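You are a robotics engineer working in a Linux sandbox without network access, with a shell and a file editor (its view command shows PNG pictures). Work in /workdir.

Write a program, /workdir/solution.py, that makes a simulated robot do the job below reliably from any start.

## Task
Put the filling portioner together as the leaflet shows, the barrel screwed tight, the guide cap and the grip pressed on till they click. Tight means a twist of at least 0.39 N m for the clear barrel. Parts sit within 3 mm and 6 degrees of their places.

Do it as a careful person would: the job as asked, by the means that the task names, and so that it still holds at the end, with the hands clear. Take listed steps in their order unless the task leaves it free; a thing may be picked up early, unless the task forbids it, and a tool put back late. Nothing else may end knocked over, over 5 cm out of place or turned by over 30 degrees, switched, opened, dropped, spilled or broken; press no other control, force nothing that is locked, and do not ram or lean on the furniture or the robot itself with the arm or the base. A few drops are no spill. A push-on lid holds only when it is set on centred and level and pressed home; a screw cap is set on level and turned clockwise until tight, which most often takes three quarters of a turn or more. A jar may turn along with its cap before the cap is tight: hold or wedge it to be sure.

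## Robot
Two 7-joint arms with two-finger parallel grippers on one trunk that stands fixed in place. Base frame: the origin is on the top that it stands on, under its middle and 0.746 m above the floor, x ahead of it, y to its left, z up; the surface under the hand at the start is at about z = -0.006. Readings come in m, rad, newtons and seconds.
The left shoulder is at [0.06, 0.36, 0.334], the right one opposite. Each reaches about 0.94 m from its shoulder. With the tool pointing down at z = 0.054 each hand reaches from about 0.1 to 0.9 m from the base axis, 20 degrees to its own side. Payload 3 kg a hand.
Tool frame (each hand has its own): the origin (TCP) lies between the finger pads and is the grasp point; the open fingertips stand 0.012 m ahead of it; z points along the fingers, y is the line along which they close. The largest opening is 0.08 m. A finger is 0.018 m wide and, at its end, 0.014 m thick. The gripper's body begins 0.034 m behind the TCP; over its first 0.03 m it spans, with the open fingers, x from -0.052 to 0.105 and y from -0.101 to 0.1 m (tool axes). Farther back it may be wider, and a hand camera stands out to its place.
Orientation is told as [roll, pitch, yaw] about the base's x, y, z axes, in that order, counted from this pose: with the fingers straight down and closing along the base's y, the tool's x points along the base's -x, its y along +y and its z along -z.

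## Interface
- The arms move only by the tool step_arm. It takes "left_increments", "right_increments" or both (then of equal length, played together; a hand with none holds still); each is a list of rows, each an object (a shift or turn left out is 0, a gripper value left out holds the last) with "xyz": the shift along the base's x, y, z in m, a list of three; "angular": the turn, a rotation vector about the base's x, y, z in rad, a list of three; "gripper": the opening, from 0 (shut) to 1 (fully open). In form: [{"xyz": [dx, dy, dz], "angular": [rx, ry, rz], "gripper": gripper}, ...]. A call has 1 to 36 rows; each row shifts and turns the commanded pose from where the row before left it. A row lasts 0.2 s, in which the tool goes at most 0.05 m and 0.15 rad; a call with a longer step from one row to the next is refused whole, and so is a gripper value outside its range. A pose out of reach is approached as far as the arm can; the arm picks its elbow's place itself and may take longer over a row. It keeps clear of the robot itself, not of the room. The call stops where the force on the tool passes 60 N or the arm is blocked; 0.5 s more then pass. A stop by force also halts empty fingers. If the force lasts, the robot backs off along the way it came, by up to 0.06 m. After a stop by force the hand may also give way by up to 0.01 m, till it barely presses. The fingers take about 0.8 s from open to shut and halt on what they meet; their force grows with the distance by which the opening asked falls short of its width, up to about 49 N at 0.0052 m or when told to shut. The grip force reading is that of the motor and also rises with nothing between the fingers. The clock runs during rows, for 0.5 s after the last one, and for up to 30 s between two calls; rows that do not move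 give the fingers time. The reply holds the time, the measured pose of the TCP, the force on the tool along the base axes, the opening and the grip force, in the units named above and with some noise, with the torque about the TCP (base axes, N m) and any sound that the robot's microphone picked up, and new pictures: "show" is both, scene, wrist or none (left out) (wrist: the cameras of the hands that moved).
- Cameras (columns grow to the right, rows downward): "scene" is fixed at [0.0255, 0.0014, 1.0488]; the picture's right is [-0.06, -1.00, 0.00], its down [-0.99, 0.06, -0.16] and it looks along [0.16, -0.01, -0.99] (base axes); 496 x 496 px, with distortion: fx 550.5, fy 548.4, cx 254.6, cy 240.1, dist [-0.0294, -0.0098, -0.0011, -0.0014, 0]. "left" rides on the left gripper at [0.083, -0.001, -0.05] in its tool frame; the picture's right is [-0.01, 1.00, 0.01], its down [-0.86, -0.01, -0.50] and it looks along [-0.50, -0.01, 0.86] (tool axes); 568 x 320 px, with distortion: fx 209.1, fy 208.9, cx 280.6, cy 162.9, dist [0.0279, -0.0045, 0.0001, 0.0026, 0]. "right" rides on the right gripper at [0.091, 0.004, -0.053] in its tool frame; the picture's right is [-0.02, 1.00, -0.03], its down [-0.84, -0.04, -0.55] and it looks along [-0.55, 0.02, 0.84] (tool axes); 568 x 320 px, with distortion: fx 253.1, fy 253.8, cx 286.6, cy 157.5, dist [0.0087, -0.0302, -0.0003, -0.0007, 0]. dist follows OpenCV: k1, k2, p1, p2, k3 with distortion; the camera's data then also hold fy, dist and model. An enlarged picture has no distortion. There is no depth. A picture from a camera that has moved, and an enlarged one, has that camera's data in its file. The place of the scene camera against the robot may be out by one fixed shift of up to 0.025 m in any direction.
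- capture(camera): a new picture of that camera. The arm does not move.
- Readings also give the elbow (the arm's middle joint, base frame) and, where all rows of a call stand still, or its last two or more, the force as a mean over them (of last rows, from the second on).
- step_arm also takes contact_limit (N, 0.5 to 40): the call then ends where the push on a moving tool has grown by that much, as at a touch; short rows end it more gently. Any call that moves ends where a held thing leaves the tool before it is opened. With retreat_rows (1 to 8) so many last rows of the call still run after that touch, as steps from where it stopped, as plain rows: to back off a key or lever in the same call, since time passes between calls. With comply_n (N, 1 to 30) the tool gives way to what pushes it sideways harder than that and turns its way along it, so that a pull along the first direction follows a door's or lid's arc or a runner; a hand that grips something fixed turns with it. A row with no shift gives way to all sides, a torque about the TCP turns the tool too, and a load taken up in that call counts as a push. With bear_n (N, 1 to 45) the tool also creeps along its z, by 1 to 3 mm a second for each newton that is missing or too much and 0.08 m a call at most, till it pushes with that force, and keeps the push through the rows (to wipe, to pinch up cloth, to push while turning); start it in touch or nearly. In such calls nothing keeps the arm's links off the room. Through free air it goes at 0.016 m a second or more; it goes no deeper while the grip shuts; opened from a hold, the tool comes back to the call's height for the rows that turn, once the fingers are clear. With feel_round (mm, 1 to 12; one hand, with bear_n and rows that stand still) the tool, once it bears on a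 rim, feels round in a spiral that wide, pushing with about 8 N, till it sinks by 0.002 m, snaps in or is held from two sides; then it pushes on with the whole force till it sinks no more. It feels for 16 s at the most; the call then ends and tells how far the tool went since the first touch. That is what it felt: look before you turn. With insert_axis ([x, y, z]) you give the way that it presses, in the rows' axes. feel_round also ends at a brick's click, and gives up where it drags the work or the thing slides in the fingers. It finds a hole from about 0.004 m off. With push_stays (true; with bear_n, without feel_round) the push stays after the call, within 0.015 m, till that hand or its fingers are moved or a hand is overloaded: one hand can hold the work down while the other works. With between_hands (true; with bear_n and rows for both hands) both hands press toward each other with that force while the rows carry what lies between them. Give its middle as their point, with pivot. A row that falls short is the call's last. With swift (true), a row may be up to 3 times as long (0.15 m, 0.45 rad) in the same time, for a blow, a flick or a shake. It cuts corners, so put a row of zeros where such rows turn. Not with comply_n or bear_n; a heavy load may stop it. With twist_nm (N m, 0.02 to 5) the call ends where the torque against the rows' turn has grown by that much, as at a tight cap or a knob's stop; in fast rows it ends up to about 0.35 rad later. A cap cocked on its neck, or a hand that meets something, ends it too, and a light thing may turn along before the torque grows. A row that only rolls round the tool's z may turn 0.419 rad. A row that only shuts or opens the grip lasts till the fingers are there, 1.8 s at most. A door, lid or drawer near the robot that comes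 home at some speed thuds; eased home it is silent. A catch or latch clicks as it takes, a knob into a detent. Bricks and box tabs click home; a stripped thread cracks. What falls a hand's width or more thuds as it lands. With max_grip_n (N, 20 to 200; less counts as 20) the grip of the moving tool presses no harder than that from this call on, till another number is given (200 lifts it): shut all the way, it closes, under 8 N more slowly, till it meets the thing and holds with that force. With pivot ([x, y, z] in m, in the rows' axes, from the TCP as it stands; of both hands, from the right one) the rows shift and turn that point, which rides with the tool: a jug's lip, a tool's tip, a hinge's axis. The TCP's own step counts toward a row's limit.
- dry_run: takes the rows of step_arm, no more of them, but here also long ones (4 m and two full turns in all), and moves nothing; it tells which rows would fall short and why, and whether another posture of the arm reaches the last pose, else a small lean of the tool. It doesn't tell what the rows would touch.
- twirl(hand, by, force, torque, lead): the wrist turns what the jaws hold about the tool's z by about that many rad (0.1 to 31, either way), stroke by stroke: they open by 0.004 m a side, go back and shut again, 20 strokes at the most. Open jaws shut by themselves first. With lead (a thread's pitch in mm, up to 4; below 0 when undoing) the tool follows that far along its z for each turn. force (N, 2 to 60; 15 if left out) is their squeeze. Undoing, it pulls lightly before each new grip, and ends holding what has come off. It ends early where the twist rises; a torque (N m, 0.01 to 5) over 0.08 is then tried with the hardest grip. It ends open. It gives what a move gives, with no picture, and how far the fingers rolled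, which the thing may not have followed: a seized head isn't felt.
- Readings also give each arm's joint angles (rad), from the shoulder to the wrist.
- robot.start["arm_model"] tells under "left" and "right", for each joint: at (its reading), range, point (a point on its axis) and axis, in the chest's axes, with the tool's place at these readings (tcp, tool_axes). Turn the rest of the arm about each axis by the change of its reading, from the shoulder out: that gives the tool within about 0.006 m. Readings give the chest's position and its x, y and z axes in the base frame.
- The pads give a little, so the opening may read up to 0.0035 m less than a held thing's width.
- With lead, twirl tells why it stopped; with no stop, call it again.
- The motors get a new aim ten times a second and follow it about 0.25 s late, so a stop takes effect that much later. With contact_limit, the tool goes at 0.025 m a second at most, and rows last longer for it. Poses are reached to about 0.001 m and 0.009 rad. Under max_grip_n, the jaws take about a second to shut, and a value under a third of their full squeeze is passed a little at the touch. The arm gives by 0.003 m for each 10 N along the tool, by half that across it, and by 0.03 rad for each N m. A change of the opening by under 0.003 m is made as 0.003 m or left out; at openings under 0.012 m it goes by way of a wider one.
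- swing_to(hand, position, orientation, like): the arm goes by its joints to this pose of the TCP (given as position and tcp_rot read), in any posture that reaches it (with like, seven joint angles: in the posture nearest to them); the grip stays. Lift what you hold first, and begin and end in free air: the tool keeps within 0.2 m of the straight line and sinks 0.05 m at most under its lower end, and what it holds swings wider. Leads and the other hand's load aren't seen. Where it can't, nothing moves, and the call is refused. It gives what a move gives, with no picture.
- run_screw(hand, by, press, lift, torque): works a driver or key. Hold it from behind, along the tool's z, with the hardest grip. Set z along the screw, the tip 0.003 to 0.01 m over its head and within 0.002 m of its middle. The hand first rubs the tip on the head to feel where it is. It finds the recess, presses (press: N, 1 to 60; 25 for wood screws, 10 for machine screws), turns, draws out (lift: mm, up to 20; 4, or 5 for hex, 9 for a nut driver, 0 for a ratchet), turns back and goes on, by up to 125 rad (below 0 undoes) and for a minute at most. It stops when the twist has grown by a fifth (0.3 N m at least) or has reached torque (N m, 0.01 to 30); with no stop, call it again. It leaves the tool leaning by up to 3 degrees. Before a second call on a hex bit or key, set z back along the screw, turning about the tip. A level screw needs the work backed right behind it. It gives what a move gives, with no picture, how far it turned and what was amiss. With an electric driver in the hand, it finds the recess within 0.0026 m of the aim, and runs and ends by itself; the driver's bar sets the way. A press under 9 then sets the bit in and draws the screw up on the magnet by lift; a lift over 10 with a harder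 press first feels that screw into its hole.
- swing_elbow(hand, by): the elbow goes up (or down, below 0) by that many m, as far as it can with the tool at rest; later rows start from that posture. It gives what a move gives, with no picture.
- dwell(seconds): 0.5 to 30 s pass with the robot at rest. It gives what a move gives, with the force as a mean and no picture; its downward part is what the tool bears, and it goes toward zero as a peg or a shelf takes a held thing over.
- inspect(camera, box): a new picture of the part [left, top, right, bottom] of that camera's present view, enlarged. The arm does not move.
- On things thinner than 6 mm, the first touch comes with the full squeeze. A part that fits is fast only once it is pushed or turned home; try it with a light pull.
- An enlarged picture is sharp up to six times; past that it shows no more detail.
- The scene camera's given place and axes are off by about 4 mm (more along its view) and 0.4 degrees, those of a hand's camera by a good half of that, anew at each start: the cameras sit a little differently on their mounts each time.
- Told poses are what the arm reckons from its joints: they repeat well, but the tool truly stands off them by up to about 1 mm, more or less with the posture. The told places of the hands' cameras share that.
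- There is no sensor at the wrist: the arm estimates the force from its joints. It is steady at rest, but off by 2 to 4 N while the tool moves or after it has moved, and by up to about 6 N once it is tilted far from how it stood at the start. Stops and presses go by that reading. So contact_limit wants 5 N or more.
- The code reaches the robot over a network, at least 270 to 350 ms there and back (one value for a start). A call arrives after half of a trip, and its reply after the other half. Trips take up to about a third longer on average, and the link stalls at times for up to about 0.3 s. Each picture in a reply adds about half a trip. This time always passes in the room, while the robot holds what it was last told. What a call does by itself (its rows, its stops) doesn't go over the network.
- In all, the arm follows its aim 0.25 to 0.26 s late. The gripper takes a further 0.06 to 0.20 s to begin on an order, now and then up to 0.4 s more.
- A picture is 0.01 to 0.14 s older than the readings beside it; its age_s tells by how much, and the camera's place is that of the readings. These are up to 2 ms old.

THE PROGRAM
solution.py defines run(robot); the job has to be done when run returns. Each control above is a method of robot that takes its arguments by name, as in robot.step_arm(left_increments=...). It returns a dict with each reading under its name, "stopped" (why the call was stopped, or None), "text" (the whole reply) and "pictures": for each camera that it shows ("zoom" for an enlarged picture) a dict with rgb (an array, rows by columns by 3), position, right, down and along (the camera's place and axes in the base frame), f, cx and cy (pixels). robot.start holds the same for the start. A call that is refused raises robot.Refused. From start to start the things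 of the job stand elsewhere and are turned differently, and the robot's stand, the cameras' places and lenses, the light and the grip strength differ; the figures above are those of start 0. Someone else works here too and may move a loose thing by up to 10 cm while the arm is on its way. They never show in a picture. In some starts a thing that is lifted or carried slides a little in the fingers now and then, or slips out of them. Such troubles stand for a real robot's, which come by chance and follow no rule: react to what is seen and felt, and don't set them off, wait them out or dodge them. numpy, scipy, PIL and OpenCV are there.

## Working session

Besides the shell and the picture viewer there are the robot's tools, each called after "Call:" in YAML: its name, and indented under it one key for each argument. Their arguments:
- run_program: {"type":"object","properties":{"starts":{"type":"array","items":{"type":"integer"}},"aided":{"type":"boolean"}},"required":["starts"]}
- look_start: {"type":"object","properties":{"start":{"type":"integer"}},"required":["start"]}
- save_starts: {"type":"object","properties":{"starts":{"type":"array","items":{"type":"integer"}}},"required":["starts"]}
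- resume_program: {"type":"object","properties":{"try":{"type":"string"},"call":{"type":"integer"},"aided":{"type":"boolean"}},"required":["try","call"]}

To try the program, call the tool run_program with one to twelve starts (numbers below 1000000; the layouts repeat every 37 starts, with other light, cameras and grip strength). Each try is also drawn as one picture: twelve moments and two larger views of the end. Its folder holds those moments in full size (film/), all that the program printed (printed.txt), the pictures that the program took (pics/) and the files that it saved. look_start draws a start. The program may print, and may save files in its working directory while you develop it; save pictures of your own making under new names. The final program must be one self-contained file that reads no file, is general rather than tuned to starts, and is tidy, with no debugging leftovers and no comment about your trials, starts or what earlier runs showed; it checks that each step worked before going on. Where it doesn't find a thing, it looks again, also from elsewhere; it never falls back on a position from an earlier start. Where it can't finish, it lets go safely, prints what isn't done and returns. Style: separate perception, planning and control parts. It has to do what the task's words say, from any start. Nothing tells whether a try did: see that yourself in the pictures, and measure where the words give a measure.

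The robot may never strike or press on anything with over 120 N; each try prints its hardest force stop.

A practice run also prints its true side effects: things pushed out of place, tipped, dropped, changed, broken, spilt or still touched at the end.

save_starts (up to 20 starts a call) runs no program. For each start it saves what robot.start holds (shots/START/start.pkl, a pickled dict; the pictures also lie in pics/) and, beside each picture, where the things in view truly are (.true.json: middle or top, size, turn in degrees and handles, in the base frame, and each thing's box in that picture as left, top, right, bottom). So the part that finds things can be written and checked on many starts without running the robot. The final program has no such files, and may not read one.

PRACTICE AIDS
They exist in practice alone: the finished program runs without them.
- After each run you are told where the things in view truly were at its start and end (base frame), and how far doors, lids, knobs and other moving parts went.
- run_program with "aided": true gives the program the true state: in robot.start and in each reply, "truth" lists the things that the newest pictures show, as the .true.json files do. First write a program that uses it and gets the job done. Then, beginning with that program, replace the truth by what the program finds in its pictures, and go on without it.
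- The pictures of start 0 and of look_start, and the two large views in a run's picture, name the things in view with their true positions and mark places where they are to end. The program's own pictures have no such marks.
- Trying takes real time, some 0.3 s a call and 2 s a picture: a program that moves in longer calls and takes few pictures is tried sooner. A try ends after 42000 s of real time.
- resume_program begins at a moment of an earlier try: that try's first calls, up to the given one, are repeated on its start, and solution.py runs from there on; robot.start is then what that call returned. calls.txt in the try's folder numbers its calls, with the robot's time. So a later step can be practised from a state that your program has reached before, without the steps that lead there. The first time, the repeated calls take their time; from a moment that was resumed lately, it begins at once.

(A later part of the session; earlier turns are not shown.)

```bash
cd /workdir && cat src/00_head.py src/10_parts.py src/70_job.py
```

```text
"""Assembles the filling portioner with two arms and their hand cameras.

Sections: geometry and part models, perception, planning, control, the job itself.
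Lengths are in metres, angles in radians, all in the robot's base frame unless said otherwise.
"""
import contextlib
import itertools
from dataclasses import dataclass, replace

import cv2
import numpy as np
from scipy import ndimage
from scipy.spatial import ConvexHull
from scipy.spatial.distance import cdist
from scipy.spatial.transform import Rotation

# ======================================================================================
# Geometry
# ======================================================================================

MM = 0.001
UP = np.array([0.0, 0.0, 1.0])
TOOL_DOWN = np.diag([-1.0, 1.0, -1.0])
HANDS = ("left", "right")


def unit(v):
    v = np.asarray(v, float)
    return v / np.maximum(np.linalg.norm(v, axis=-1, keepdims=True), 1e-12)


def turn(vector):
    """Rotation matrix (or matrices) of a rotation vector."""
    return Rotation.from_rotvec(np.array(vector, float)).as_matrix()


def heading(angle):
    return np.array([np.cos(angle), np.sin(angle), 0.0])


def angle_between(a, b):
    return float(np.arctan2(np.linalg.norm(np.cross(a, b)), np.dot(a, b)))


def turn_onto(a, b):
    """The least turn that takes one direction to another."""
    return turn(unit(np.cross(a, b)) * angle_between(a, b))


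def across(axis):
    """Two unit vectors square to an axis and to each other."""
    u = unit(np.cross([0.0, 1.0, 0.0] if abs(axis[2]) > 0.7 else UP, axis))
    return u, np.cross(axis, u)


def tool_axes(yaw, lean=0.0):
    """Tool pointing down, leant about its closing line (above 0: camera side up), then turned."""
    return turn(yaw * UP) @ turn([0.0, lean, 0.0]) @ TOOL_DOWN


def box_corners(opposite):
    return np.array(list(itertools.product(*np.transpose(opposite))))


def other(hand):
    return HANDS[1 - HANDS.index(hand)]


@dataclass(frozen=True)
class Pose:
    """A frame: its origin p and its axes as the columns of R."""
    p: np.ndarray
    R: np.ndarray

    def outward(self, points):
        return np.asarray(points) @ self.R.T + self.p

    def inverse(self):
        return Pose(-self.R.T @ self.p, self.R.T)

    def shifted(self, by):
        return Pose(self.p + by, self.R)

    def __matmul__(self, inner):
        return Pose(self.outward(inner.p), self.R @ inner.R)


# ======================================================================================
# Part models
# ======================================================================================

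class Shape:
    """A solid of revolution at its nominal size, perhaps with some blocks beside it.

    The outline is (radius, height) in mm, anticlockwise round its section; a block is two opposite corners.
    tilts are the angles from the vertical, in degrees, at which it can rest on a table, the usual one first.
    """

    def __init__(self, name, colour, tilts, outline, blocks=()):
        self.name, self.colour, self.tilts = name, colour, np.radians(tilts)
        self.blocks = np.reshape(blocks, (-1, 2, 3)) * MM
        self.starts = np.array(outline, float) * MM
        self.runs = np.roll(self.starts, -1, 0) - self.starts
        self.normals = unit(self.runs[:, ::-1] * [1, -1])
        self.bore, self.radius, self.height = self.starts[:, 0].min(), *self.starts.max(0)
        self.long = self.height > 3 * self.radius
        self.drums = [np.array([start, start + run]) for start, run in zip(self.starts, self.runs) if run[1] > 0]
        ring = np.array([heading(a) for a in np.arange(20) * np.pi / 10])
        self.pieces = [np.concatenate([r * ring + z * UP for r, z in drum]) for drum in self.drums]
        self.pieces += [box_corners(block) for block in self.blocks]
        self.bulk = np.average([d[:, 1].mean() for d in self.drums],
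                               weights=[np.ptp(d[:, 1]) * d[:, 0].mean() ** 2 for d in self.drums])

    def distance(self, points):
        """From each point to the solid with its holes filled; below zero inside."""
        radial = np.hypot(points[..., 0], points[..., 1])
        gaps = [np.stack([radial - d[:, 0].max(), abs(points[..., 2] - d[:, 1].mean()) - np.ptp(d[:, 1]) / 2], -1)
                for d in self.drums]
        gaps += [abs(points - block.mean(0)) - np.ptp(block, 0) / 2 for block in self.blocks]
        return np.min([np.linalg.norm(np.maximum(g, 0), axis=-1) + np.minimum(g.max(-1), 0) for g in gaps], 0)

    def edges(self, eye):
        """Points on the rims and on the contour as seen from the eye, their tangents and weights."""
        distance, bearing = np.hypot(*eye[:2]), np.arctan2(eye[1], eye[0])
        points, tangents, weights = [], [], []
        for i, ((r, z), run, normal) in enumerate(zip(self.starts, self.runs, self.normals)):
            if r > 0:
                a = np.linspace(0, 2 * np.pi, int(30 + 2500 * r), endpoint=False)
                sight = np.c_[distance * np.cos(a - bearing) - r, np.full(len(a), eye[2] - z)]
                facing = (sight @ self.normals[[i - 1, i]].T > 0).sum(1)
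                convex = run @ self.normals[i - 1] < 0
                a, facing = a[facing >= 2 - convex], facing[facing >= 2 - convex]
                points.append(np.c_[r * np.cos(a), r * np.sin(a), np.full(len(a), z)])
                tangents.append(np.c_[-np.sin(a), np.cos(a), np.zeros(len(a))])
                weights.append(np.where(facing == 1, 1.0, 0.4))
            reach = normal[0] * r - normal[1] * (eye[2] - z)
            count = int(np.linalg.norm(run) / (1.5 * MM))
            if count and r + run[0] / 2 > 0 and abs(reach) < abs(normal[0]) * distance:
                radii, heights = ([r, z] + np.outer((np.arange(count) + 0.5) / count, run)).T
                for a in bearing + np.array([1, -1]) * np.arccos(reach / (normal[0] * distance)):
                    points.append(np.c_[radii * np.cos(a), radii * np.sin(a), heights])
                    tangents.append(np.tile(unit(run[0] * heading(a) + run[1] * UP), (count, 1)))
                    weights.append(np.ones(count))
        return np.concatenate(points), np.concatenate(tangents), np.concatenate(weights)

    def hides(self, points, eye):
        """Whether the solid stands between each point and the eye."""
        way = unit(eye - points)[:, None]
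        start = points[:, None]
        outward, upward = self.normals.T
        level = np.sum(self.normals * self.starts, 1) - upward * start[..., 2]
        climb = upward * way[..., 2]
        a = outward ** 2 * np.sum(way[..., :2] ** 2, -1) - climb ** 2
        b = outward ** 2 * np.sum(way[..., :2] * start[..., :2], -1) + level * climb
        c = outward ** 2 * np.sum(start[..., :2] ** 2, -1) - level ** 2
        square = np.where(abs(outward) < 1e-6, 0.0, b * b - a * c)
        hidden = np.zeros(len(points), bool)
        for sign in (1, -1):
            t = (sign * np.sqrt(np.maximum(square, 0)) - b) / (a + 1e-12)
            hit = start + t[..., None] * way
            offset = np.stack([np.hypot(hit[..., 0], hit[..., 1]), hit[..., 2]], -1) - self.starts
            share = np.sum(offset * self.runs, -1) / np.sum(self.runs ** 2, 1)
            on_face = (abs(np.sum(offset * self.normals, -1)) < 1e-6) & (share > 0) & (share < 1)
            hidden |= np.any((square >= 0) & (t > 0.2 * MM) & on_face, 1)
        return hidden


class Wire:
    """Straight edges, each given by its two ends in mm, that hide nothing."""

    height = 0.0

    def __init__(self, lines):
        share = np.linspace(0.1, 0.9, 12)[:, None]
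        lines = np.array(lines) * MM
        self.points = np.concatenate([a + share * (b - a) for a, b in lines])
        self.tangents = np.repeat(unit(lines[:, 1] - lines[:, 0]), len(share), 0)

    def edges(self, eye):
        return self.points, self.tangents, np.ones(len(self.points))

    def hides(self, points, eye):
        return np.zeros(len(points), bool)


@dataclass(frozen=True)
class Body:
    """A shape at its true size in some frame. The pose's origin is the middle of its underside."""
    shape: Shape
    pose: Pose
    scale: float

    def outward(self, points):
        return self.pose.outward(np.asarray(points) * self.scale)

    def inward(self, points):
        return (points - self.pose.p) @ self.pose.R / self.scale

    def on_axis(self, height):
        return self.outward(height * UP)

    def distance(self, points):
        return self.scale * self.shape.distance(self.inward(points))

    def moved(self, by):
        return replace(self, pose=by @ self.pose)

    @property
    def axis(self):
        return self.pose.R[:, 2]

    @property
    def middle(self):
        return self.on_axis(self.shape.height / 2)

    @property
    def top(self):
        return self.on_axis(self.shape.height)[2]

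    @property
    def points(self):
        """Points all round its turned surface."""
        return self.outward(np.concatenate(self.shape.pieces[:len(self.shape.drums)]))

    @property
    def bottom(self):
        return min(self.outward(piece)[:, 2].min() for piece in self.shape.pieces)

    @property
    def tilt(self):
        return angle_between(self.axis, UP)

    @property
    def yaw(self):
        return np.arctan2(self.axis[1], self.axis[0])

    @property
    def lying(self):
        return abs(self.axis[2]) < 0.9


def resting(shape, place, level, scale, tilt=0.0, yaw=0.0):
    """A body on the table, with its bulk over the given place."""
    R = turn(yaw * UP) @ turn([0.0, tilt, 0.0])
    lowest = min((piece @ R[2]).min() for piece in shape.pieces)
    return Body(shape, Pose(np.r_[place[:2] - scale * shape.bulk * R[:2, 2], level - scale * lowest], R), scale)


def distinct_yaws(shape, tilt, count):
    """The headings that are worth trying for a shape that rests at some tilt."""
    return np.arange(count if len(shape.blocks) or 0.1 < tilt < 3.0 else 1) * 2 * np.pi / count


def finger_boxes(gap):
    """Opposite corners of the boxes that hold the two fingers, in the tool frame."""
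    boxes = np.array([[[-9, 0, -6], [9, 15, 12]], [[-10.5, 8, -20], [10.5, 23, -6]], [[-11, 11, -40], [11, 27, -20]]])
    return [(box * MM + [0, gap / 2, 0]) * [1, side, 1] for box in boxes for side in (1, -1)]


FINGER = Wire([[(8.75, 9.3, -6), (8.75, 9.3, 8)], [(8.75, 14.2, -6), (8.75, 14.2, 8)],
               [(8.75, 0, -6), (8.75, 8, -6)], [(-8.75, 0, -6), (-8.75, 8, -6)],
               [(8.75, 0, -6), (-8.75, 0, -6)], [(8.75, 8, -6), (-8.75, 8, -6)],
               [(8.75, 8, -6), (10.25, 15.3, -20)], [(-8.75, 8, -6), (-10.25, 15.3, -20)],
               [(8.75, 15.4, -6), (10.25, 23.1, -20)]])
STAND = Shape("stand", "red", [0],
              [(13.5, 72), (24, 72), (24, 83.1), (23.1, 84), (15, 84), (13.5, 82.4)],
              [[(-65, -60, 0), (65, 80, 12)], [(-18, 30, 12), (18, 68, 72)], [(-32, -32, 60), (32, 32, 72)]])
NOZZLE = Shape("steel nozzle", "grey", [0, 62.7, 180],
               [(5, 0), (7.3, 0), (13, 18), (13, 30), (22.8, 30), (22.8, 39), (9, 39), (7.35, 37.5), (7.35, 20)])
VALVE = Shape("red valve", "red", [0, 54.8, 90, 180],
              [(0, 0), (4.1, 0), (6.9, 5.6), (6.9, 9), (10.5, 9), (10.5, 16.5), (8.9, 18), (0, 18)])
SEAL = Shape("white seal ring", "white", [0, 90, 180],
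             [(13.3, 0), (20, 0), (22.2, 2.2), (22.2, 9.5), (11.1, 9.5), (11.1, 2.2)])
BARREL = Shape("clear barrel", "grey", [93.7, 0],
               [(27, 0), (29.4, 0), (29.4, 33), (24.7, 33), (24.7, 100), (22, 100), (20.6, 98.6), (20.6, 33),
                (12.3, 33), (12.3, 30), (25.2, 30), (25.2, 2.2)])
PISTON = Shape("piston", "white", [0, 98.7],
               [(0, 0), (18.5, 0), (19.8, 1.5), (19.8, 8), (9.7, 8), (9.7, 18), (5, 18), (5, 105), (4, 107), (0, 107)])
RING = Shape("blue piston ring", "blue", [0, 90],
             [(11.65, 0), (18.75, 0), (19.9, 1.25), (19.9, 7.75), (18.75, 9), (11.65, 9), (10.4, 7.75), (10.4, 1.25)])
CAP = Shape("black guide cap", "black", [0, 90, 180],
            [(27, 0), (27.9, 0), (28.4, 0.5), (28.4, 15), (27.4, 16), (5.65, 16), (5.65, 10), (7.6, 8), (25.5, 8), (25.5, 1.5)])
SLEEVE = Shape("brass portion sleeve", "yellow", [0, 90],
               [(6.75, 0), (10.5, 0), (11, 0.5), (11, 17.5), (10.5, 18), (6.75, 18), (5.5, 16.75), (5.5, 1.25)])
GRIP = Shape("red piston grip", "red", [0, 64.8, 90, 180],
             [(6.9, 0), (11, 0), (11, 12.2), (19, 16.7), (19, 27), (12, 32), (0, 32), (0, 13), (5.3, 13), (5.3, 1.5)])
PARTS = (NOZZLE, VALVE, SEAL, BARREL, PISTON, RING, CAP, SLEEVE, GRIP)


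@dataclass(frozen=True)
class Step:
    """One step of the leaflet, with lengths at the nominal size.

    seat: the part's underside over the stand's. radius: where the part is held. tip: how low the fingers reach on it.
    squeeze: the grip's limit in newtons. proud: how far over its seat it rests till it is screwed or clicked home.
    drop: how far over that it is let go. catch: how much higher it may stick while the grip puts it out of round.
    """
    shape: Shape
    seat: float
    radius: float
    tip: float
    squeeze: float = 200.0
    proud: float = 0.0
    drop: float = 0.0
    catch: float = 0.0
    clicks: bool = False


STEPS = (Step(NOZZLE, 54 * MM, 22.8 * MM, 28.5 * MM, drop=2 * MM),
         Step(VALVE, 84 * MM, 10.5 * MM, 7.5 * MM, squeeze=20.0, drop=2 * MM),
         Step(SEAL, 93 * MM, 22.2 * MM, 1.8 * MM, squeeze=20.0, catch=6 * MM),
         Step(BARREL, 74 * MM, 24.7 * MM, 70 * MM, proud=8 * MM),
         Step(PISTON, 107 * MM, 5 * MM, 82 * MM),
         Step(RING, 115 * MM, 19.9 * MM, 1.8 * MM, squeeze=20.0, drop=57.5 * MM),
         Step(CAP, 166 * MM, 28.4 * MM, 3 * MM, proud=1.5 * MM, clicks=True),
         Step(SLEEVE, 182 * MM, 11 * MM, 3 * MM),
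         Step(GRIP, 202 * MM, 19 * MM, 13 * MM, proud=1.5 * MM, clicks=True))



# ======================================================================================
# The job
# ======================================================================================

class Job:
    # Where the left camera looks down from (the right one mirrors it), the tool's yaw, the lean from straight down.
    LOOKOUTS = np.array([(0.27, 0.38, 0.5, 0.0, -0.1), (0.13, 0.15, 0.47, -1.2, -0.1), (0.3, 0.12, 0.47, -0.3, -0.1),
                         (0.55, 0.08, 0.48, -3.14, 0.0), (0.55, 0.33, 0.48, -3.0, 0.0)])
    FURTHER_LOOKOUTS = np.array([(0.1, 0.58, 0.4, 1.4, 0.0), (0.4, 0.55, 0.42, -1.6, 0.1), (0.4, 0.22, 0.36, -1.6, 0.0),
                                 (0.02, 0.16, 0.36, -1.6, 0.0)])
    ATTEMPTS = 10
    TIGHT = 0.8
    HARDEST_PRESS = 48.0

    def __init__(self, robot):
        self.rig = Rig(robot)
        self.planner = Planner(self.rig.arms)
        self.world = World()
        self.hand = HANDS[0]
        self.station = None
        self.load = None

    # ---- getting about

    def swing(self, hand, posture, load=None):
        rig = self.rig
        start = rig.posture(hand)
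        if abs(start - posture).max() < 0.03:
            return
< truncated lines 350-424 >
...ookouts * [1, side, 1, side, 1]:
                R = tool_axes(yaw, np.arctan2(-mount.R[0, 2], mount.R[2, 2]) + lean)
                posture = self.planner.posture_for(self.world, hand, [Pose(place - R @ mount.p, R)])
                if posture is None:
                    continue
                self.travel(hand, posture)
                if rig.gap(hand) < 0.079:
                    rig.set_gap(hand, 0.08)
                if not rig.camera_offsets[hand].any():
                    self.calibrate()
                yield Overview(rig.look(hand))

    def survey(self):
        """Looks the table over. The further lookouts are only safe to reach once there is a map."""
        overviews = list(self.look_round(self.LOOKOUTS))
        if not self.world.stack:
            self.world.take_in(overviews)
        self.world.take_in(overviews + list(self.look_round(self.FURTHER_LOOKOUTS)))

    def face(self, body, earlier=None):
        """Brings a camera near a body."""
        station = self.planner.viewing(self.world, body, earlier)
        if station:
            self.planner.shun(station)
            self.travel(station.hand, station.posture)
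            self.rig.set_gap(self.hand, 0.08)
        return station

    def examine(self, body):
        """Finds out from two sides how a part rests."""
        world, views, station = self.world, [], None
        around = body.on_axis(body.shape.bulk)
        corners = around + np.linalg.norm(body.points - around, axis=1).max() * box_corners([(-1, -1, -0.3), (1, 1, 0.7)])
        while len(views) < 2 and (station := self.face(body, station)):
            views.append(self.rig.look_closely(self.hand, corners, 8 * MM))
        found, support = identify(body, views, world.level, world.scale_error) if views else (body, 0.0)
        if support < SEEN:
            world.ruled_out.append(world.loose.pop(body.shape))
            raise Trouble(f"the {body.shape.name} isn't where it seemed to be")
        world.confirm(found)

    def measure(self, bodies, views, lift, sway=1e-6, screens=()):
        """Takes one more close-up of some bodies and fits them to all of these close-ups."""
        reach = 4 * MM if views else 14 * MM
        views.append(self.rig.look_closely(self.hand, np.concatenate([body.points for body in bodies]), reach + 3 * MM))
        found, fit = locate(bodies, views, reach, lift, self.world.scale_error, self.load, screens, sway)
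        if fit.support < SEEN:
            raise Trouble(f"the {bodies[-1].shape.name} isn't seen where it should be")
        return found

    def measure_stack(self, views):
        world = self.world
        cut, lift = world.top - 0.058 * world.scale, world.level_error + world.scale_error * (world.top - world.level)
        shown = [body for body in world.stack if body.top > cut]
        screens = [body for body in world.stack if body.top <= cut and body.shape is not BARREL]
        found = self.measure(shown, views, lift, screens=screens)
        world.move_stack(shown[-1], found[-1])

    def check_load(self):
        view = self.rig.look_closely(self.hand, self.rig.pose(self.hand).outward(self.load.points), 10 * MM)
        load, fit = locate_load(self.load, view)
        if fit.support < SEEN:
            raise Trouble(f"the {load.shape.name} isn't seen in the fingers")
        self.load = load

    # ---- picking and placing

    def holds(self, step):
        give = 2 * step.radius * self.world.scale - self.rig.gap(self.hand)
        return -2.5 * MM < give < 5.5 * MM and self.rig.squeeze(self.hand) > 1.0

    def pick(self, step, station):
        rig, world, views = self.rig, self.world, []
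        touch, near, *_ = station.poses
        planned = world.loose[step.shape]
        sway = 1e-6 if abs(planned.tilt - step.shape.tilts).min() < 1e-3 else 0.05
        self.arrive(station)
        rig.set_gap(self.hand, opening(step, world.scale))
        body, = self.measure([planned], views, world.level_error, sway)
        self.go(adapted(touch, step, planned, body).shifted(near.p - touch.p))
        world.learn(*self.measure([body], views, world.level_error, sway))
        self.go(adapted(touch, step, planned, world.loose[step.shape]), stride=5 * MM, contact_limit=10)
        rig.set_gap(self.hand, 0.0, step.squeeze)
        if not self.holds(step):
            raise Trouble(f"the fingers missed the {step.shape.name}")
        self.load = as_held(step, world.loose.pop(step.shape), rig.pose(self.hand))
        self.withdraw()

    def bringing(self, target, near):
        """The tool pose, turned as little as can be from a given one, that has the load at the target."""
        R = turn_onto(near.R @ self.load.axis, target.axis) @ near.R
        pose = Pose(target.pose.p - R @ self.load.pose.p, R)
        return pose.shifted(finger_lift(pose, self.world.level) * UP)

    def let_go(self, step):
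        self.rig.set_gap(self.hand, opening(step, self.world.scale))
        self.load = None
        self.withdraw()

    def set_down(self, step, station, target):
        self.arrive(station)
        with contextlib.suppress(Trouble):
            self.check_load()
        down = self.bringing(target, station.poses[0])
        self.go(down.shifted(10 * MM * UP))
        if self.lower(down) > 9 * MM:
            raise Trouble(f"the {step.shape.name} didn't reach the table")
        self.world.loose[step.shape] = target
        self.world.doubtful.add(step.shape)
        self.let_go(step)

    def insert(self, step, station):
        """Lowers the load onto the stack and tells how far short it stays."""
        world, views = self.world, []
        touch, _, near, _ = station.poses
        for closer, stride in ((0.0, 0.025), (7 * MM, 4 * MM)):
            self.check_load()
            self.measure_stack(views)
            target = world.seat(step, step.proud + step.drop)
            down = self.bringing(target, touch)
            self.go(down.shifted(near.p - touch.p - closer * UP), stride=stride)
        guided = max(world.top - target.bottom - 4 * MM, 4 * MM)
        short = self.lower(down, guided)
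        if short > guided + step.catch:
            raise Trouble(f"the {step.shape.name} didn't go down to its place")
        return short

    def seat(self, step, station):
        """Puts the load on the stack. If it slips out on the way, it may still have fallen into its place."""
        self.rig.snaps = 0
        self.arrive(station)
        try:
            short, support = self.insert(step, station), SEEN
        except Trouble:
            self.rig.wait()
            if self.holds(step):
                raise
            short, support = 0.0, WELL_SEEN
        self.world.stack.append(self.world.seat(step, step.proud + short * (short > 2.5 * MM)))
        self.let_go(step)
        self.check_seat(self.world.seat(step, step.proud), support)

    def check_seat(self, meant, support=SEEN):
        """Looks for the newest part of the stack where it was left and where it is meant to be.

        True if it sits straight and low enough. One that is at neither place counts as lost.
        """
        *under, left = self.world.stack
        view = self.rig.look_closely(self.hand, np.r_[left.points, meant.points], 12 * MM)
        screens = [screen for screen in under[-2:] if screen.shape is not BARREL]
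        (found,), fit = best_fit(locate([body], [view], 6 * MM, 3 * MM, 1e-6, screens=screens, sway=0.1) for body in (left, meant))
        if fit.support < support or found.top < meant.top - 4.5 * MM:
            self.world.stack.pop()
            raise Trouble(f"the {meant.shape.name} isn't seen on the portioner")
        if found.top < left.top - 3 * MM:
            self.world.stack[-1] = meant
        return found.top < meant.top + 5 * MM and found.tilt < 0.07

    def seek_on_stack(self, step):
        """A part that is nowhere on the table may have fallen into its place."""
        body = self.world.seat(step, step.proud)
        if not self.face(body):
            raise Trouble(f"the {step.shape.name} isn't found")
        self.world.stack.append(body)
        self.check_seat(body, WELL_SEEN)

    def fetch(self, step):
        world = self.world
        if not world.stack:
            raise Trouble("the stand isn't found")
        while world.stack[-1].shape is not step.shape:
            if step.shape not in world.loose:
                return self.seek_on_stack(step)
            if step.shape in world.doubtful:
                self.examine(world.loose[step.shape])
            transfer = self.planner.next_transfer(world, step, world.loose[step.shape])
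            if transfer is None:
                raise Trouble(f"no way to take the {step.shape.name}")
            self.pick(step, transfer.pick)
            if transfer.seated:
                self.seat(step, transfer.place)
            else:
                self.set_down(step, transfer.place, transfer.target)
            del self.planner.failures[-2:]

    # ---- fastening

    def approach_stack(self, station, gap):
        if station is None:
            raise Trouble("no hand can get at the portioner")
        views = []
        self.arrive(station)
        self.rig.set_gap(self.hand, gap)
        self.measure_stack(views)
        self.go(station.poses[-2])
        self.measure_stack(views)

    def leave_stack(self, step):
        self.withdraw()
        self.world.stack[-1] = self.world.seat(step)
        if not self.check_seat(self.world.seat(step)):
            raise Trouble(f"the {step.shape.name} doesn't sit right")
        self.planner.failures.pop()

    def reach_round(self, step):
        """Brings the open fingers round a part of the stack. Gives that pose and how far the hand can turn from it."""
        world = self.world
        station, stroke = self.planner.twisting(world, step)
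        self.approach_stack(station, opening(step, world.scale))
        grasp = grasp_pose(step, world.on_stack(step.shape), station.poses[-1].R)
        self.go(grasp, stride=5 * MM, contact_limit=10)
        return grasp, stroke

    def turn_barrel(self, angle):
        """One clockwise stroke. Bearing down keeps the stand from turning along. True once the barrel is tight."""
        rig, hand = self.rig, self.hand

        def turned(by):
            return Pose(rig.aims[hand].p, turn(-by * UP) @ rig.aims[hand].R)

        idle, end = rig.twist(hand), turned(angle)
        rig.set_gap(hand, 0.0)
        rig.move(hand, turned(0.03), swivel=0.01, bear_n=22)
        if rig.move(hand, turned(angle - 0.03), swivel=0.07, bear_n=22, twist_nm=0.4):
            return False
        while angle_about(-UP, rig.aims[hand].R[:, 0], end.R[:, 0]) > 0:
            rig.move(hand, turned(0.04), swivel=0.015, bear_n=35)
            if rig.twist(hand) - idle > self.TIGHT:
                return True
        return False

    def screw_on(self, step):
        grasp, stroke = self.reach_round(step)
        rig, hand = self.rig, self.hand
        for _ in range(int(20 / stroke) + 1):
            tight = self.turn_barrel(stroke)
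            end = rig.pose(hand)
            rig.ease(hand)
            rig.set_gap(hand, opening(step, self.world.scale))
            rig.aims[hand] = rig.pose(hand)
            if tight:
                return self.leave_stack(step)
            grasp = grasp.shifted((end.p - grasp.p) * [0.5, 0.5, 1.0])
            rig.move(hand, grasp, swivel=0.14)
        raise Trouble("the barrel doesn't get tight")

    def settle_ring(self, step):
        """Twists the piston to and fro, so that the ring doesn't stay caught on its hub."""
        rod = STEPS[PARTS.index(PISTON)]
        grasp, stroke = self.reach_round(rod)
        self.rig.set_gap(self.hand, 0.0, 20.0)
        for angle in (min(stroke, 1.2), 0.0):
            self.rig.move(self.hand, Pose(grasp.p, turn(-angle * UP) @ grasp.R), swivel=0.14)
        self.rig.set_gap(self.hand, opening(rod, self.world.scale))
        self.leave_stack(step)

    def press_home(self, step):
        """Presses a part that has to click, or that sticks, with the fingertips on both sides of its bore."""
        rig, world = self.rig, self.world
        if world.stack[-1].top < world.seat(step).top + MM:
            return
        gap = 3 * step.shape.bore * world.scale
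        station = self.planner.pressing(world, gap)
        planned = world.stack[-1].middle
        self.approach_stack(station, gap)
        hand, home = self.hand, station.poses[0].shifted(world.seat(step).middle - planned)
        self.go(station.poses[0].shifted(world.stack[-1].middle - planned + 0.035 * UP))
        self.lower(home.shifted(step.proud * UP))
        for _ in range(40):
            if rig.snaps if step.clicks else rig.pose(hand).p[2] < home.p[2] + 2.5 * MM:
                break
            rig.move(hand, rig.aims[hand].shifted(-2 * MM * UP), stride=MM)
            if rig.push(hand) > self.HARDEST_PRESS or rig.readings["stopped"]:
                break
        if step.clicks and not rig.snaps:
            raise Trouble(f"the {step.shape.name} doesn't click")
        self.leave_stack(step)

    # ---- the whole

    def recover(self, step):
        """Gets the hand out and empty after a trouble."""
        self.rig.wait()
        if self.load and not self.holds(step):
            self.load = None
        try:
            if self.station:
                self.withdraw() if self.load else self.let_go(step)
        finally:
            self.station = None
        if self.load:
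            transfer = self.planner.putting_aside(self.world, self.hand, step, self.load)
            if transfer is None:
                raise Trouble(f"no place to put the {step.shape.name} down")
            self.set_down(step, transfer.place, transfer.target)

    def persist(self, action, step):
        for attempt in range(self.ATTEMPTS):
            try:
                if attempt:
                    self.recover(step)
                if attempt or not self.world.stack:
                    self.survey()
                return action(step)
            except Trouble:
                self.world.doubtful.add(step.shape)
                if attempt == self.ATTEMPTS - 1:
                    raise

    def tasks(self):
        for step in STEPS:
            yield self.fetch, step, "put in its place"
            if step.shape is BARREL:
                yield self.screw_on, step, "screwed tight"
            elif step.shape is RING:
                yield self.settle_ring, step, "settled on the piston"
            else:
                yield self.press_home, step, "pressed home"


def run(robot):
    job = Job(robot)
    tasks = list(job.tasks())
    try:
        job.get_ready()
        while tasks:
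            job.persist(*tasks[0][:2])
            tasks.pop(0)
    except Trouble as trouble:
        with contextlib.suppress(Trouble):
            job.recover(tasks[0][1])
        print(f"Stopped: {trouble}. Not done:", "; ".join(f"{step.shape.name} {what}" for _, step, what in tasks))
```

```bash
cd /workdir && sed -n 26,112p src/70_job.py; cat src/45_space.py
```

```text
    def swing(self, hand, posture, load=None):
        rig = self.rig
        start = rig.posture(hand)
        if abs(start - posture).max() < 0.03:
            return
        space = self.planner.space(self.world, hand, rig.gap(hand), load, other_posture=rig.posture(other(hand)))
        route = plan_route(space, start, posture)
        if route is None:
            raise Trouble(f"no free way for the {hand} arm")
        for leg in itertools.pairwise([start, *route]):
            rig.swing(hand, *leg)

    def travel(self, hand, posture):
        if hand != self.hand:
            self.swing(self.hand, PARKED)
            self.hand = hand
        self.swing(hand, posture, self.load)

    def arrive(self, station):
        self.planner.shun(station)
        self.travel(station.hand, station.posture)
        self.station = station

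    def go(self, pose, **options):
        for _ in range(2):
            if self.rig.move(self.hand, pose, **options):
                return
            if self.rig.readings["stopped"]:
                break
        raise Trouble(f"the {self.hand} hand was held up")

    def withdraw(self):
        """Takes the hand back out along its approach."""
        touch, *_, near, hover = self.station.poses
        pose, way = self.rig.pose(self.hand), unit(near.p - touch.p)
        self.go(pose.shifted(way * (way @ (hover.p - pose.p))))
        self.station = None

    def lower(self, pose, guided=0.0):
        """Goes down till the tool meets something, and tells how far over the pose that was.

        A stop on a chamfer moves the tool to the middle, so it goes on for as long as it gains.
        Within the guided height a part can only be sticking, and is pushed harder.
        """
        rig, hand = self.rig, self.hand
        aim, over = pose, np.inf
        for force in (8, 20, 35):
            while True:
                rig.move(hand, aim.shifted(-(2 + 0.4 * force) * MM * UP), stride=2.5 * MM, contact_limit=force)
                before, over = over, rig.pose(hand).p[2] - pose.p[2]
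                aim = Pose(np.r_[rig.pose(hand).p[:2], pose.p[2]], pose.R)
                if over < 2.5 * MM or over > before - 0.5 * MM:
                    break
            if not 4 * MM < over < guided:
                break
        if rig.push(hand) > 8:
            rig.ease(hand)
        return over

    # ---- looking

    def get_ready(self):
        rig = self.rig
        for hand in HANDS:
            rig.move(hand, rig.pose(hand).shifted([-0.05, 0, 0.43 - rig.pose(hand).p[2]]), stride=0.04)
        for hand in HANDS:
            self.swing(hand, PARKED)

    def calibrate(self):
        rig, hand = self.rig, self.hand
        views = [rig.look_closely(hand, rig.pose(hand).outward([[0, side * 0.047, -0.004]]), 0.026) for side in (1, -1)]
        fit = camera_offset(views)
        if fit.support > SEEN:
            rig.camera_offsets[hand] += fit.values

    def look_round(self, lookouts):
        rig = self.rig
        for hand in (self.hand, other(self.hand)):
            mount, side = rig.mounts[hand], np.sign(rig.arms[hand].shoulder[1])
            for *place, yaw, lean in lookouts * [1, side, 1, side, 1]:
                R = tool_axes(yaw, np.arctan2(-mount.R[0, 2], mount.R[2, 2]) + lean)
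                posture = self.planner.posture_for(self.world, hand, [Pose(place - R @ mount.p, R)])
                if posture is None:
                    continue
                self.travel(hand, posture)
                if rig.gap(hand) < 0.079:

# ======================================================================================
# Planning: free space and routes
# ======================================================================================

PARKED = np.array([0.0, -0.5, 0.0, 1.6, 0.0, 2.0, 0.0])

# Balls (x, y, z, radius in mm) round the right arm's base and links, from its shoulder with all joints at zero.
BASE_BALLS = [(0, 0, -300, 88), (0, 0, -240, 82), (-70, 0, -290, 90)]
LINK_BALLS = [[(0, -80, 0, 60), (0, -30, 0, 60), (0, 0, -70, 60), (0, 0, -120, 62), (0, 0, -170, 62)],
              [(0, 30, 0, 60), (0, 80, 0, 60), (0, 20, 65, 60), (0, 0, 120, 60), (0, 0, 170, 60)],
              [(0, 0, 216, 60), (20, 15, 260, 55), (80, 60, 316, 55), (80, 20, 316, 55)],
              [(2, 0, 411, 60), (82, -20, 316, 55), (82, -60, 316, 55), (25, -20, 365, 55)],
              [(0, 55, 700, 60), (0, 75, 700, 60), (0, 0, 480, 60), (0, 35, 525, 55), (0, 65, 570, 42), (0, 90, 630, 40)],
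              [(0, 0, 700, 52), (-80, 0, 710, 52), (-80, 0, 665, 54)],
              [(-88, 0, 770, 50), (-88, -60, 787, 32), (-88, 45, 787, 25)]]
# Balls in the tool frame: round the hand's back, its body and its camera, and round its palm.
HAND_BALLS = [(-34, 0, -70, 24), *((0, y, -84, 33) for y in range(-72, 73, 36)),
              (58, 0, -90, 18), (86, -8, -72, 23), (86, 8, -72, 23)]
PALM_BALLS = [(0, y, -57, 24) for y in range(-81, 82, 27)]
POLE_BALLS = [(-6, 0, 0, 38), (-8, 0, 40, 40), (-28, 0, 85, 38)] + [(-60, 0, z, 35) for z in range(130, 1100, 40)]


def balls(rows):
    return np.array(rows, float) * MM


def points_as_balls(points):
    return np.c_[points, np.zeros(len(points))]


class Figure:
    """The balls that cover one arm, its hand and what that holds."""

    def __init__(self, arm, gap, load=None):
        mirror = [1, -np.sign(arm.shoulder[1]), 1, 1]
        self.arm = arm
        self.base = balls(BASE_BALLS) * mirror + np.r_[arm.shoulder, 0]
        links = [balls(rows) * mirror + np.r_[arm.shoulder, 0] for rows in LINK_BALLS]
        jaws = [box_corners(box) for box in finger_boxes(gap)]
        if load is not None:
            jaws += [load.outward(piece[::2]) for piece in load.shape.pieces]
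        jaws = np.r_[balls(PALM_BALLS), points_as_balls(np.unique(np.concatenate(jaws).round(3), axis=0))]
        self.on_tool = np.r_[balls(HAND_BALLS), jaws]
        links[6] = np.r_[links[6], np.c_[arm.tool.outward(self.on_tool[:, :3]), self.on_tool[:, 3]]]
        self.link = np.repeat(np.arange(7), [len(rows) for rows in links])
        self.at_zero, self.radii = np.concatenate(links)[:, :3], np.concatenate(links)[:, 3]
        self.jaw_count = len(jaws)

    def centres(self, postures):
        R, t = self.arm.links(postures)
        return np.einsum("nbij,bj->nbi", R[:, self.link], self.at_zero) + t[:, self.link]

    def standing(self, posture):
        """All the balls that have some size, at one posture."""
        return np.r_[self.base, np.c_[self.centres([posture])[0], self.radii][self.radii > 0]]


class Space:
    """Tells how much room one arm has. The jaws and their load may touch the bodies named as work.

    The robot keeps some way from itself. Other things may at worst be brushed.
    """

    KEPT, BRUSH = 19 * MM, 3 * MM

    def __init__(self, figure, other_arm, surroundings, bodies, work=()):
        self.figure, self.arm, self.surroundings, self.bodies, self.work = figure, figure.arm, surroundings, bodies, work
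        self.fixed = np.r_[other_arm, balls(POLE_BALLS)]
        self.own = np.r_[figure.base, [np.r_[self.arm.shoulder - drop * UP, 0.065] for drop in (0.07, 0.12, 0.17)]]

    @staticmethod
    def _to_balls(centres, others):
        return (cdist(centres.reshape(-1, 3), others[:, :3]) - others[:, 3]).min(1).reshape(centres.shape[:2])

    def _gaps(self, centres, radii):
        """For each row of balls, ending with the tool's: the room to the table and the room to all else."""
        tool = np.s_[:, -len(self.figure.on_tool):]
        room = np.minimum(self.surroundings.to_walls(centres), self.surroundings.to_clutter(centres))
        for body in (*self.bodies, *self.work):
            near = np.linalg.norm(centres - body.middle, axis=-1) < 0.17 + radii
            if any(body is piece for piece in self.work):
                near[:, -self.figure.jaw_count:] = False
            if near.any():
                room[near] = np.minimum(room[near], body.distance(centres[near]))
        to_robot = self._to_balls(centres, self.fixed)
        to_robot[tool] = np.minimum(to_robot[tool], self._to_balls(centres[tool], self.own))
        room = np.minimum(room + self.BRUSH, to_robot - self.KEPT) - 1.1 * radii
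        floor = np.where(on_plate(centres[..., 0], centres[..., 1]), PLATE_TOP, self.surroundings.level)
        return np.min(centres[..., 2] - floor - 1.15 * radii, 1), room.min(1)

    def tool_room(self, poses):
        on_tool = self.figure.on_tool
        return self._gaps(np.array([pose.outward(on_tool[:, :3]) for pose in poses]), on_tool[:, 3])

    def room(self, postures):
        centres, radii, link = self.figure.centres(postures), self.figure.radii, self.figure.link
        to_table, to_rest = self._gaps(centres, radii)
        upper, lower = link < 3, (link > 4) & (radii > 0)
        apart = np.linalg.norm(centres[:, upper, None] - centres[:, None, lower], axis=-1)
        return to_table, np.minimum(to_rest, np.min(apart - radii[upper, None] - radii[lower], (1, 2)))


class Router:
    """Finds a way between two postures that keeps some room to everything; near its ends less will do."""

    def __init__(self, space, start, goal, room):
        self.space, self.ends, self.room = space, np.array([start, goal]), room
        self.room_at_ends = np.minimum(*space.room(self.ends))

    def _advance(self, start, end):
        """The farthest posture that is freely reached on the straight way in joint space."""
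        rough = self.space.figure.centres(np.linspace(start, end, 5))
        length = np.linalg.norm(np.diff(rough, axis=0), axis=-1).max(1).sum()
        way = np.linspace(start, end, int(length / 0.02) + 2)
        for first in range(1, len(way), 12):
            part = way[first:first + 12]
            wanted = np.minimum(np.min(self.room_at_ends + 0.04 * cdist(part, self.ends), 1) - 3 * MM, self.room)
            tight = np.minimum(*self.space.room(part)) < wanted
            if tight.any():
                return way[max(first + tight.argmax() - 2, 0)]
        return end

    def _grow(self, ways, aim):
        way = min(ways, key=lambda way: np.linalg.norm(way[-1] - aim))
        ways.append(way + [self._advance(way[-1], aim)])
        return ways[-1][-1]

    def _sapling(self, posture):
        """A tree that begins with the way straight up."""
        arm, ways = self.space.arm, [[posture]]
        while len(ways) < 6 and (path := arm.follow(posture, [arm.pose(posture).shifted(0.05 * UP)])) is not None:
            posture = self._grow(ways, path[0])
        return ways

    def _shortened(self, way):
        route, ahead = way[:1], way[1:]
        while ahead:
            k = next((k for k in range(len(ahead) - 1, 0, -1) if self._advance(route[-1], ahead[k]) is ahead[k]), 0)
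            route, ahead = route + [ahead[k]], ahead[k + 1:]
        for k, share in itertools.product(list(range(1, len(route) - 1)) * 2, (0.6, 0.3, 0.15)):
            via = route[k] + share * ((route[k - 1] + route[k + 1]) / 2 - route[k])
            if self._advance(route[k - 1], via) is via and self._advance(route[k + 1], via) is via:
                route[k] = via
        return route[1:]

    def route(self, tries):
        """The postures to swing through, the goal last, or None. Two trees of ways grow from the ends till they meet."""
        start, goal = self.ends
        if self._advance(start, goal) is goal:
            return [goal]
        random, trees = np.random.default_rng(0), (self._sapling(start), self._sapling(goal))
        for k in range(tries):
            share, lift, scatter = random.random(3)
            aim = start + np.clip(1.8 * share - 0.4, 0, 1) * (goal - start)
            aim += lift * (PARKED - aim) * [0, 1, 1, 1, 1, 1, 0] + scatter * min(k / 30, 1) * random.normal(size=7)
            reached = self._grow(trees[k % 2], aim.clip(*(self.space.arm.limits + [0.12, -0.12]).T))
            if self._grow(trees[1 - k % 2], reached) is reached:
                return self._shortened(trees[0][-1] + trees[1][-1][-2::-1])
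        return None


def plan_route(space, start, goal):
    routes = (Router(space, start, goal, room).route(tries) for room, tries in ((0.03, 150), (0.018, 300), (0.009, 2500)))
    return next(filter(None, routes), None)
```

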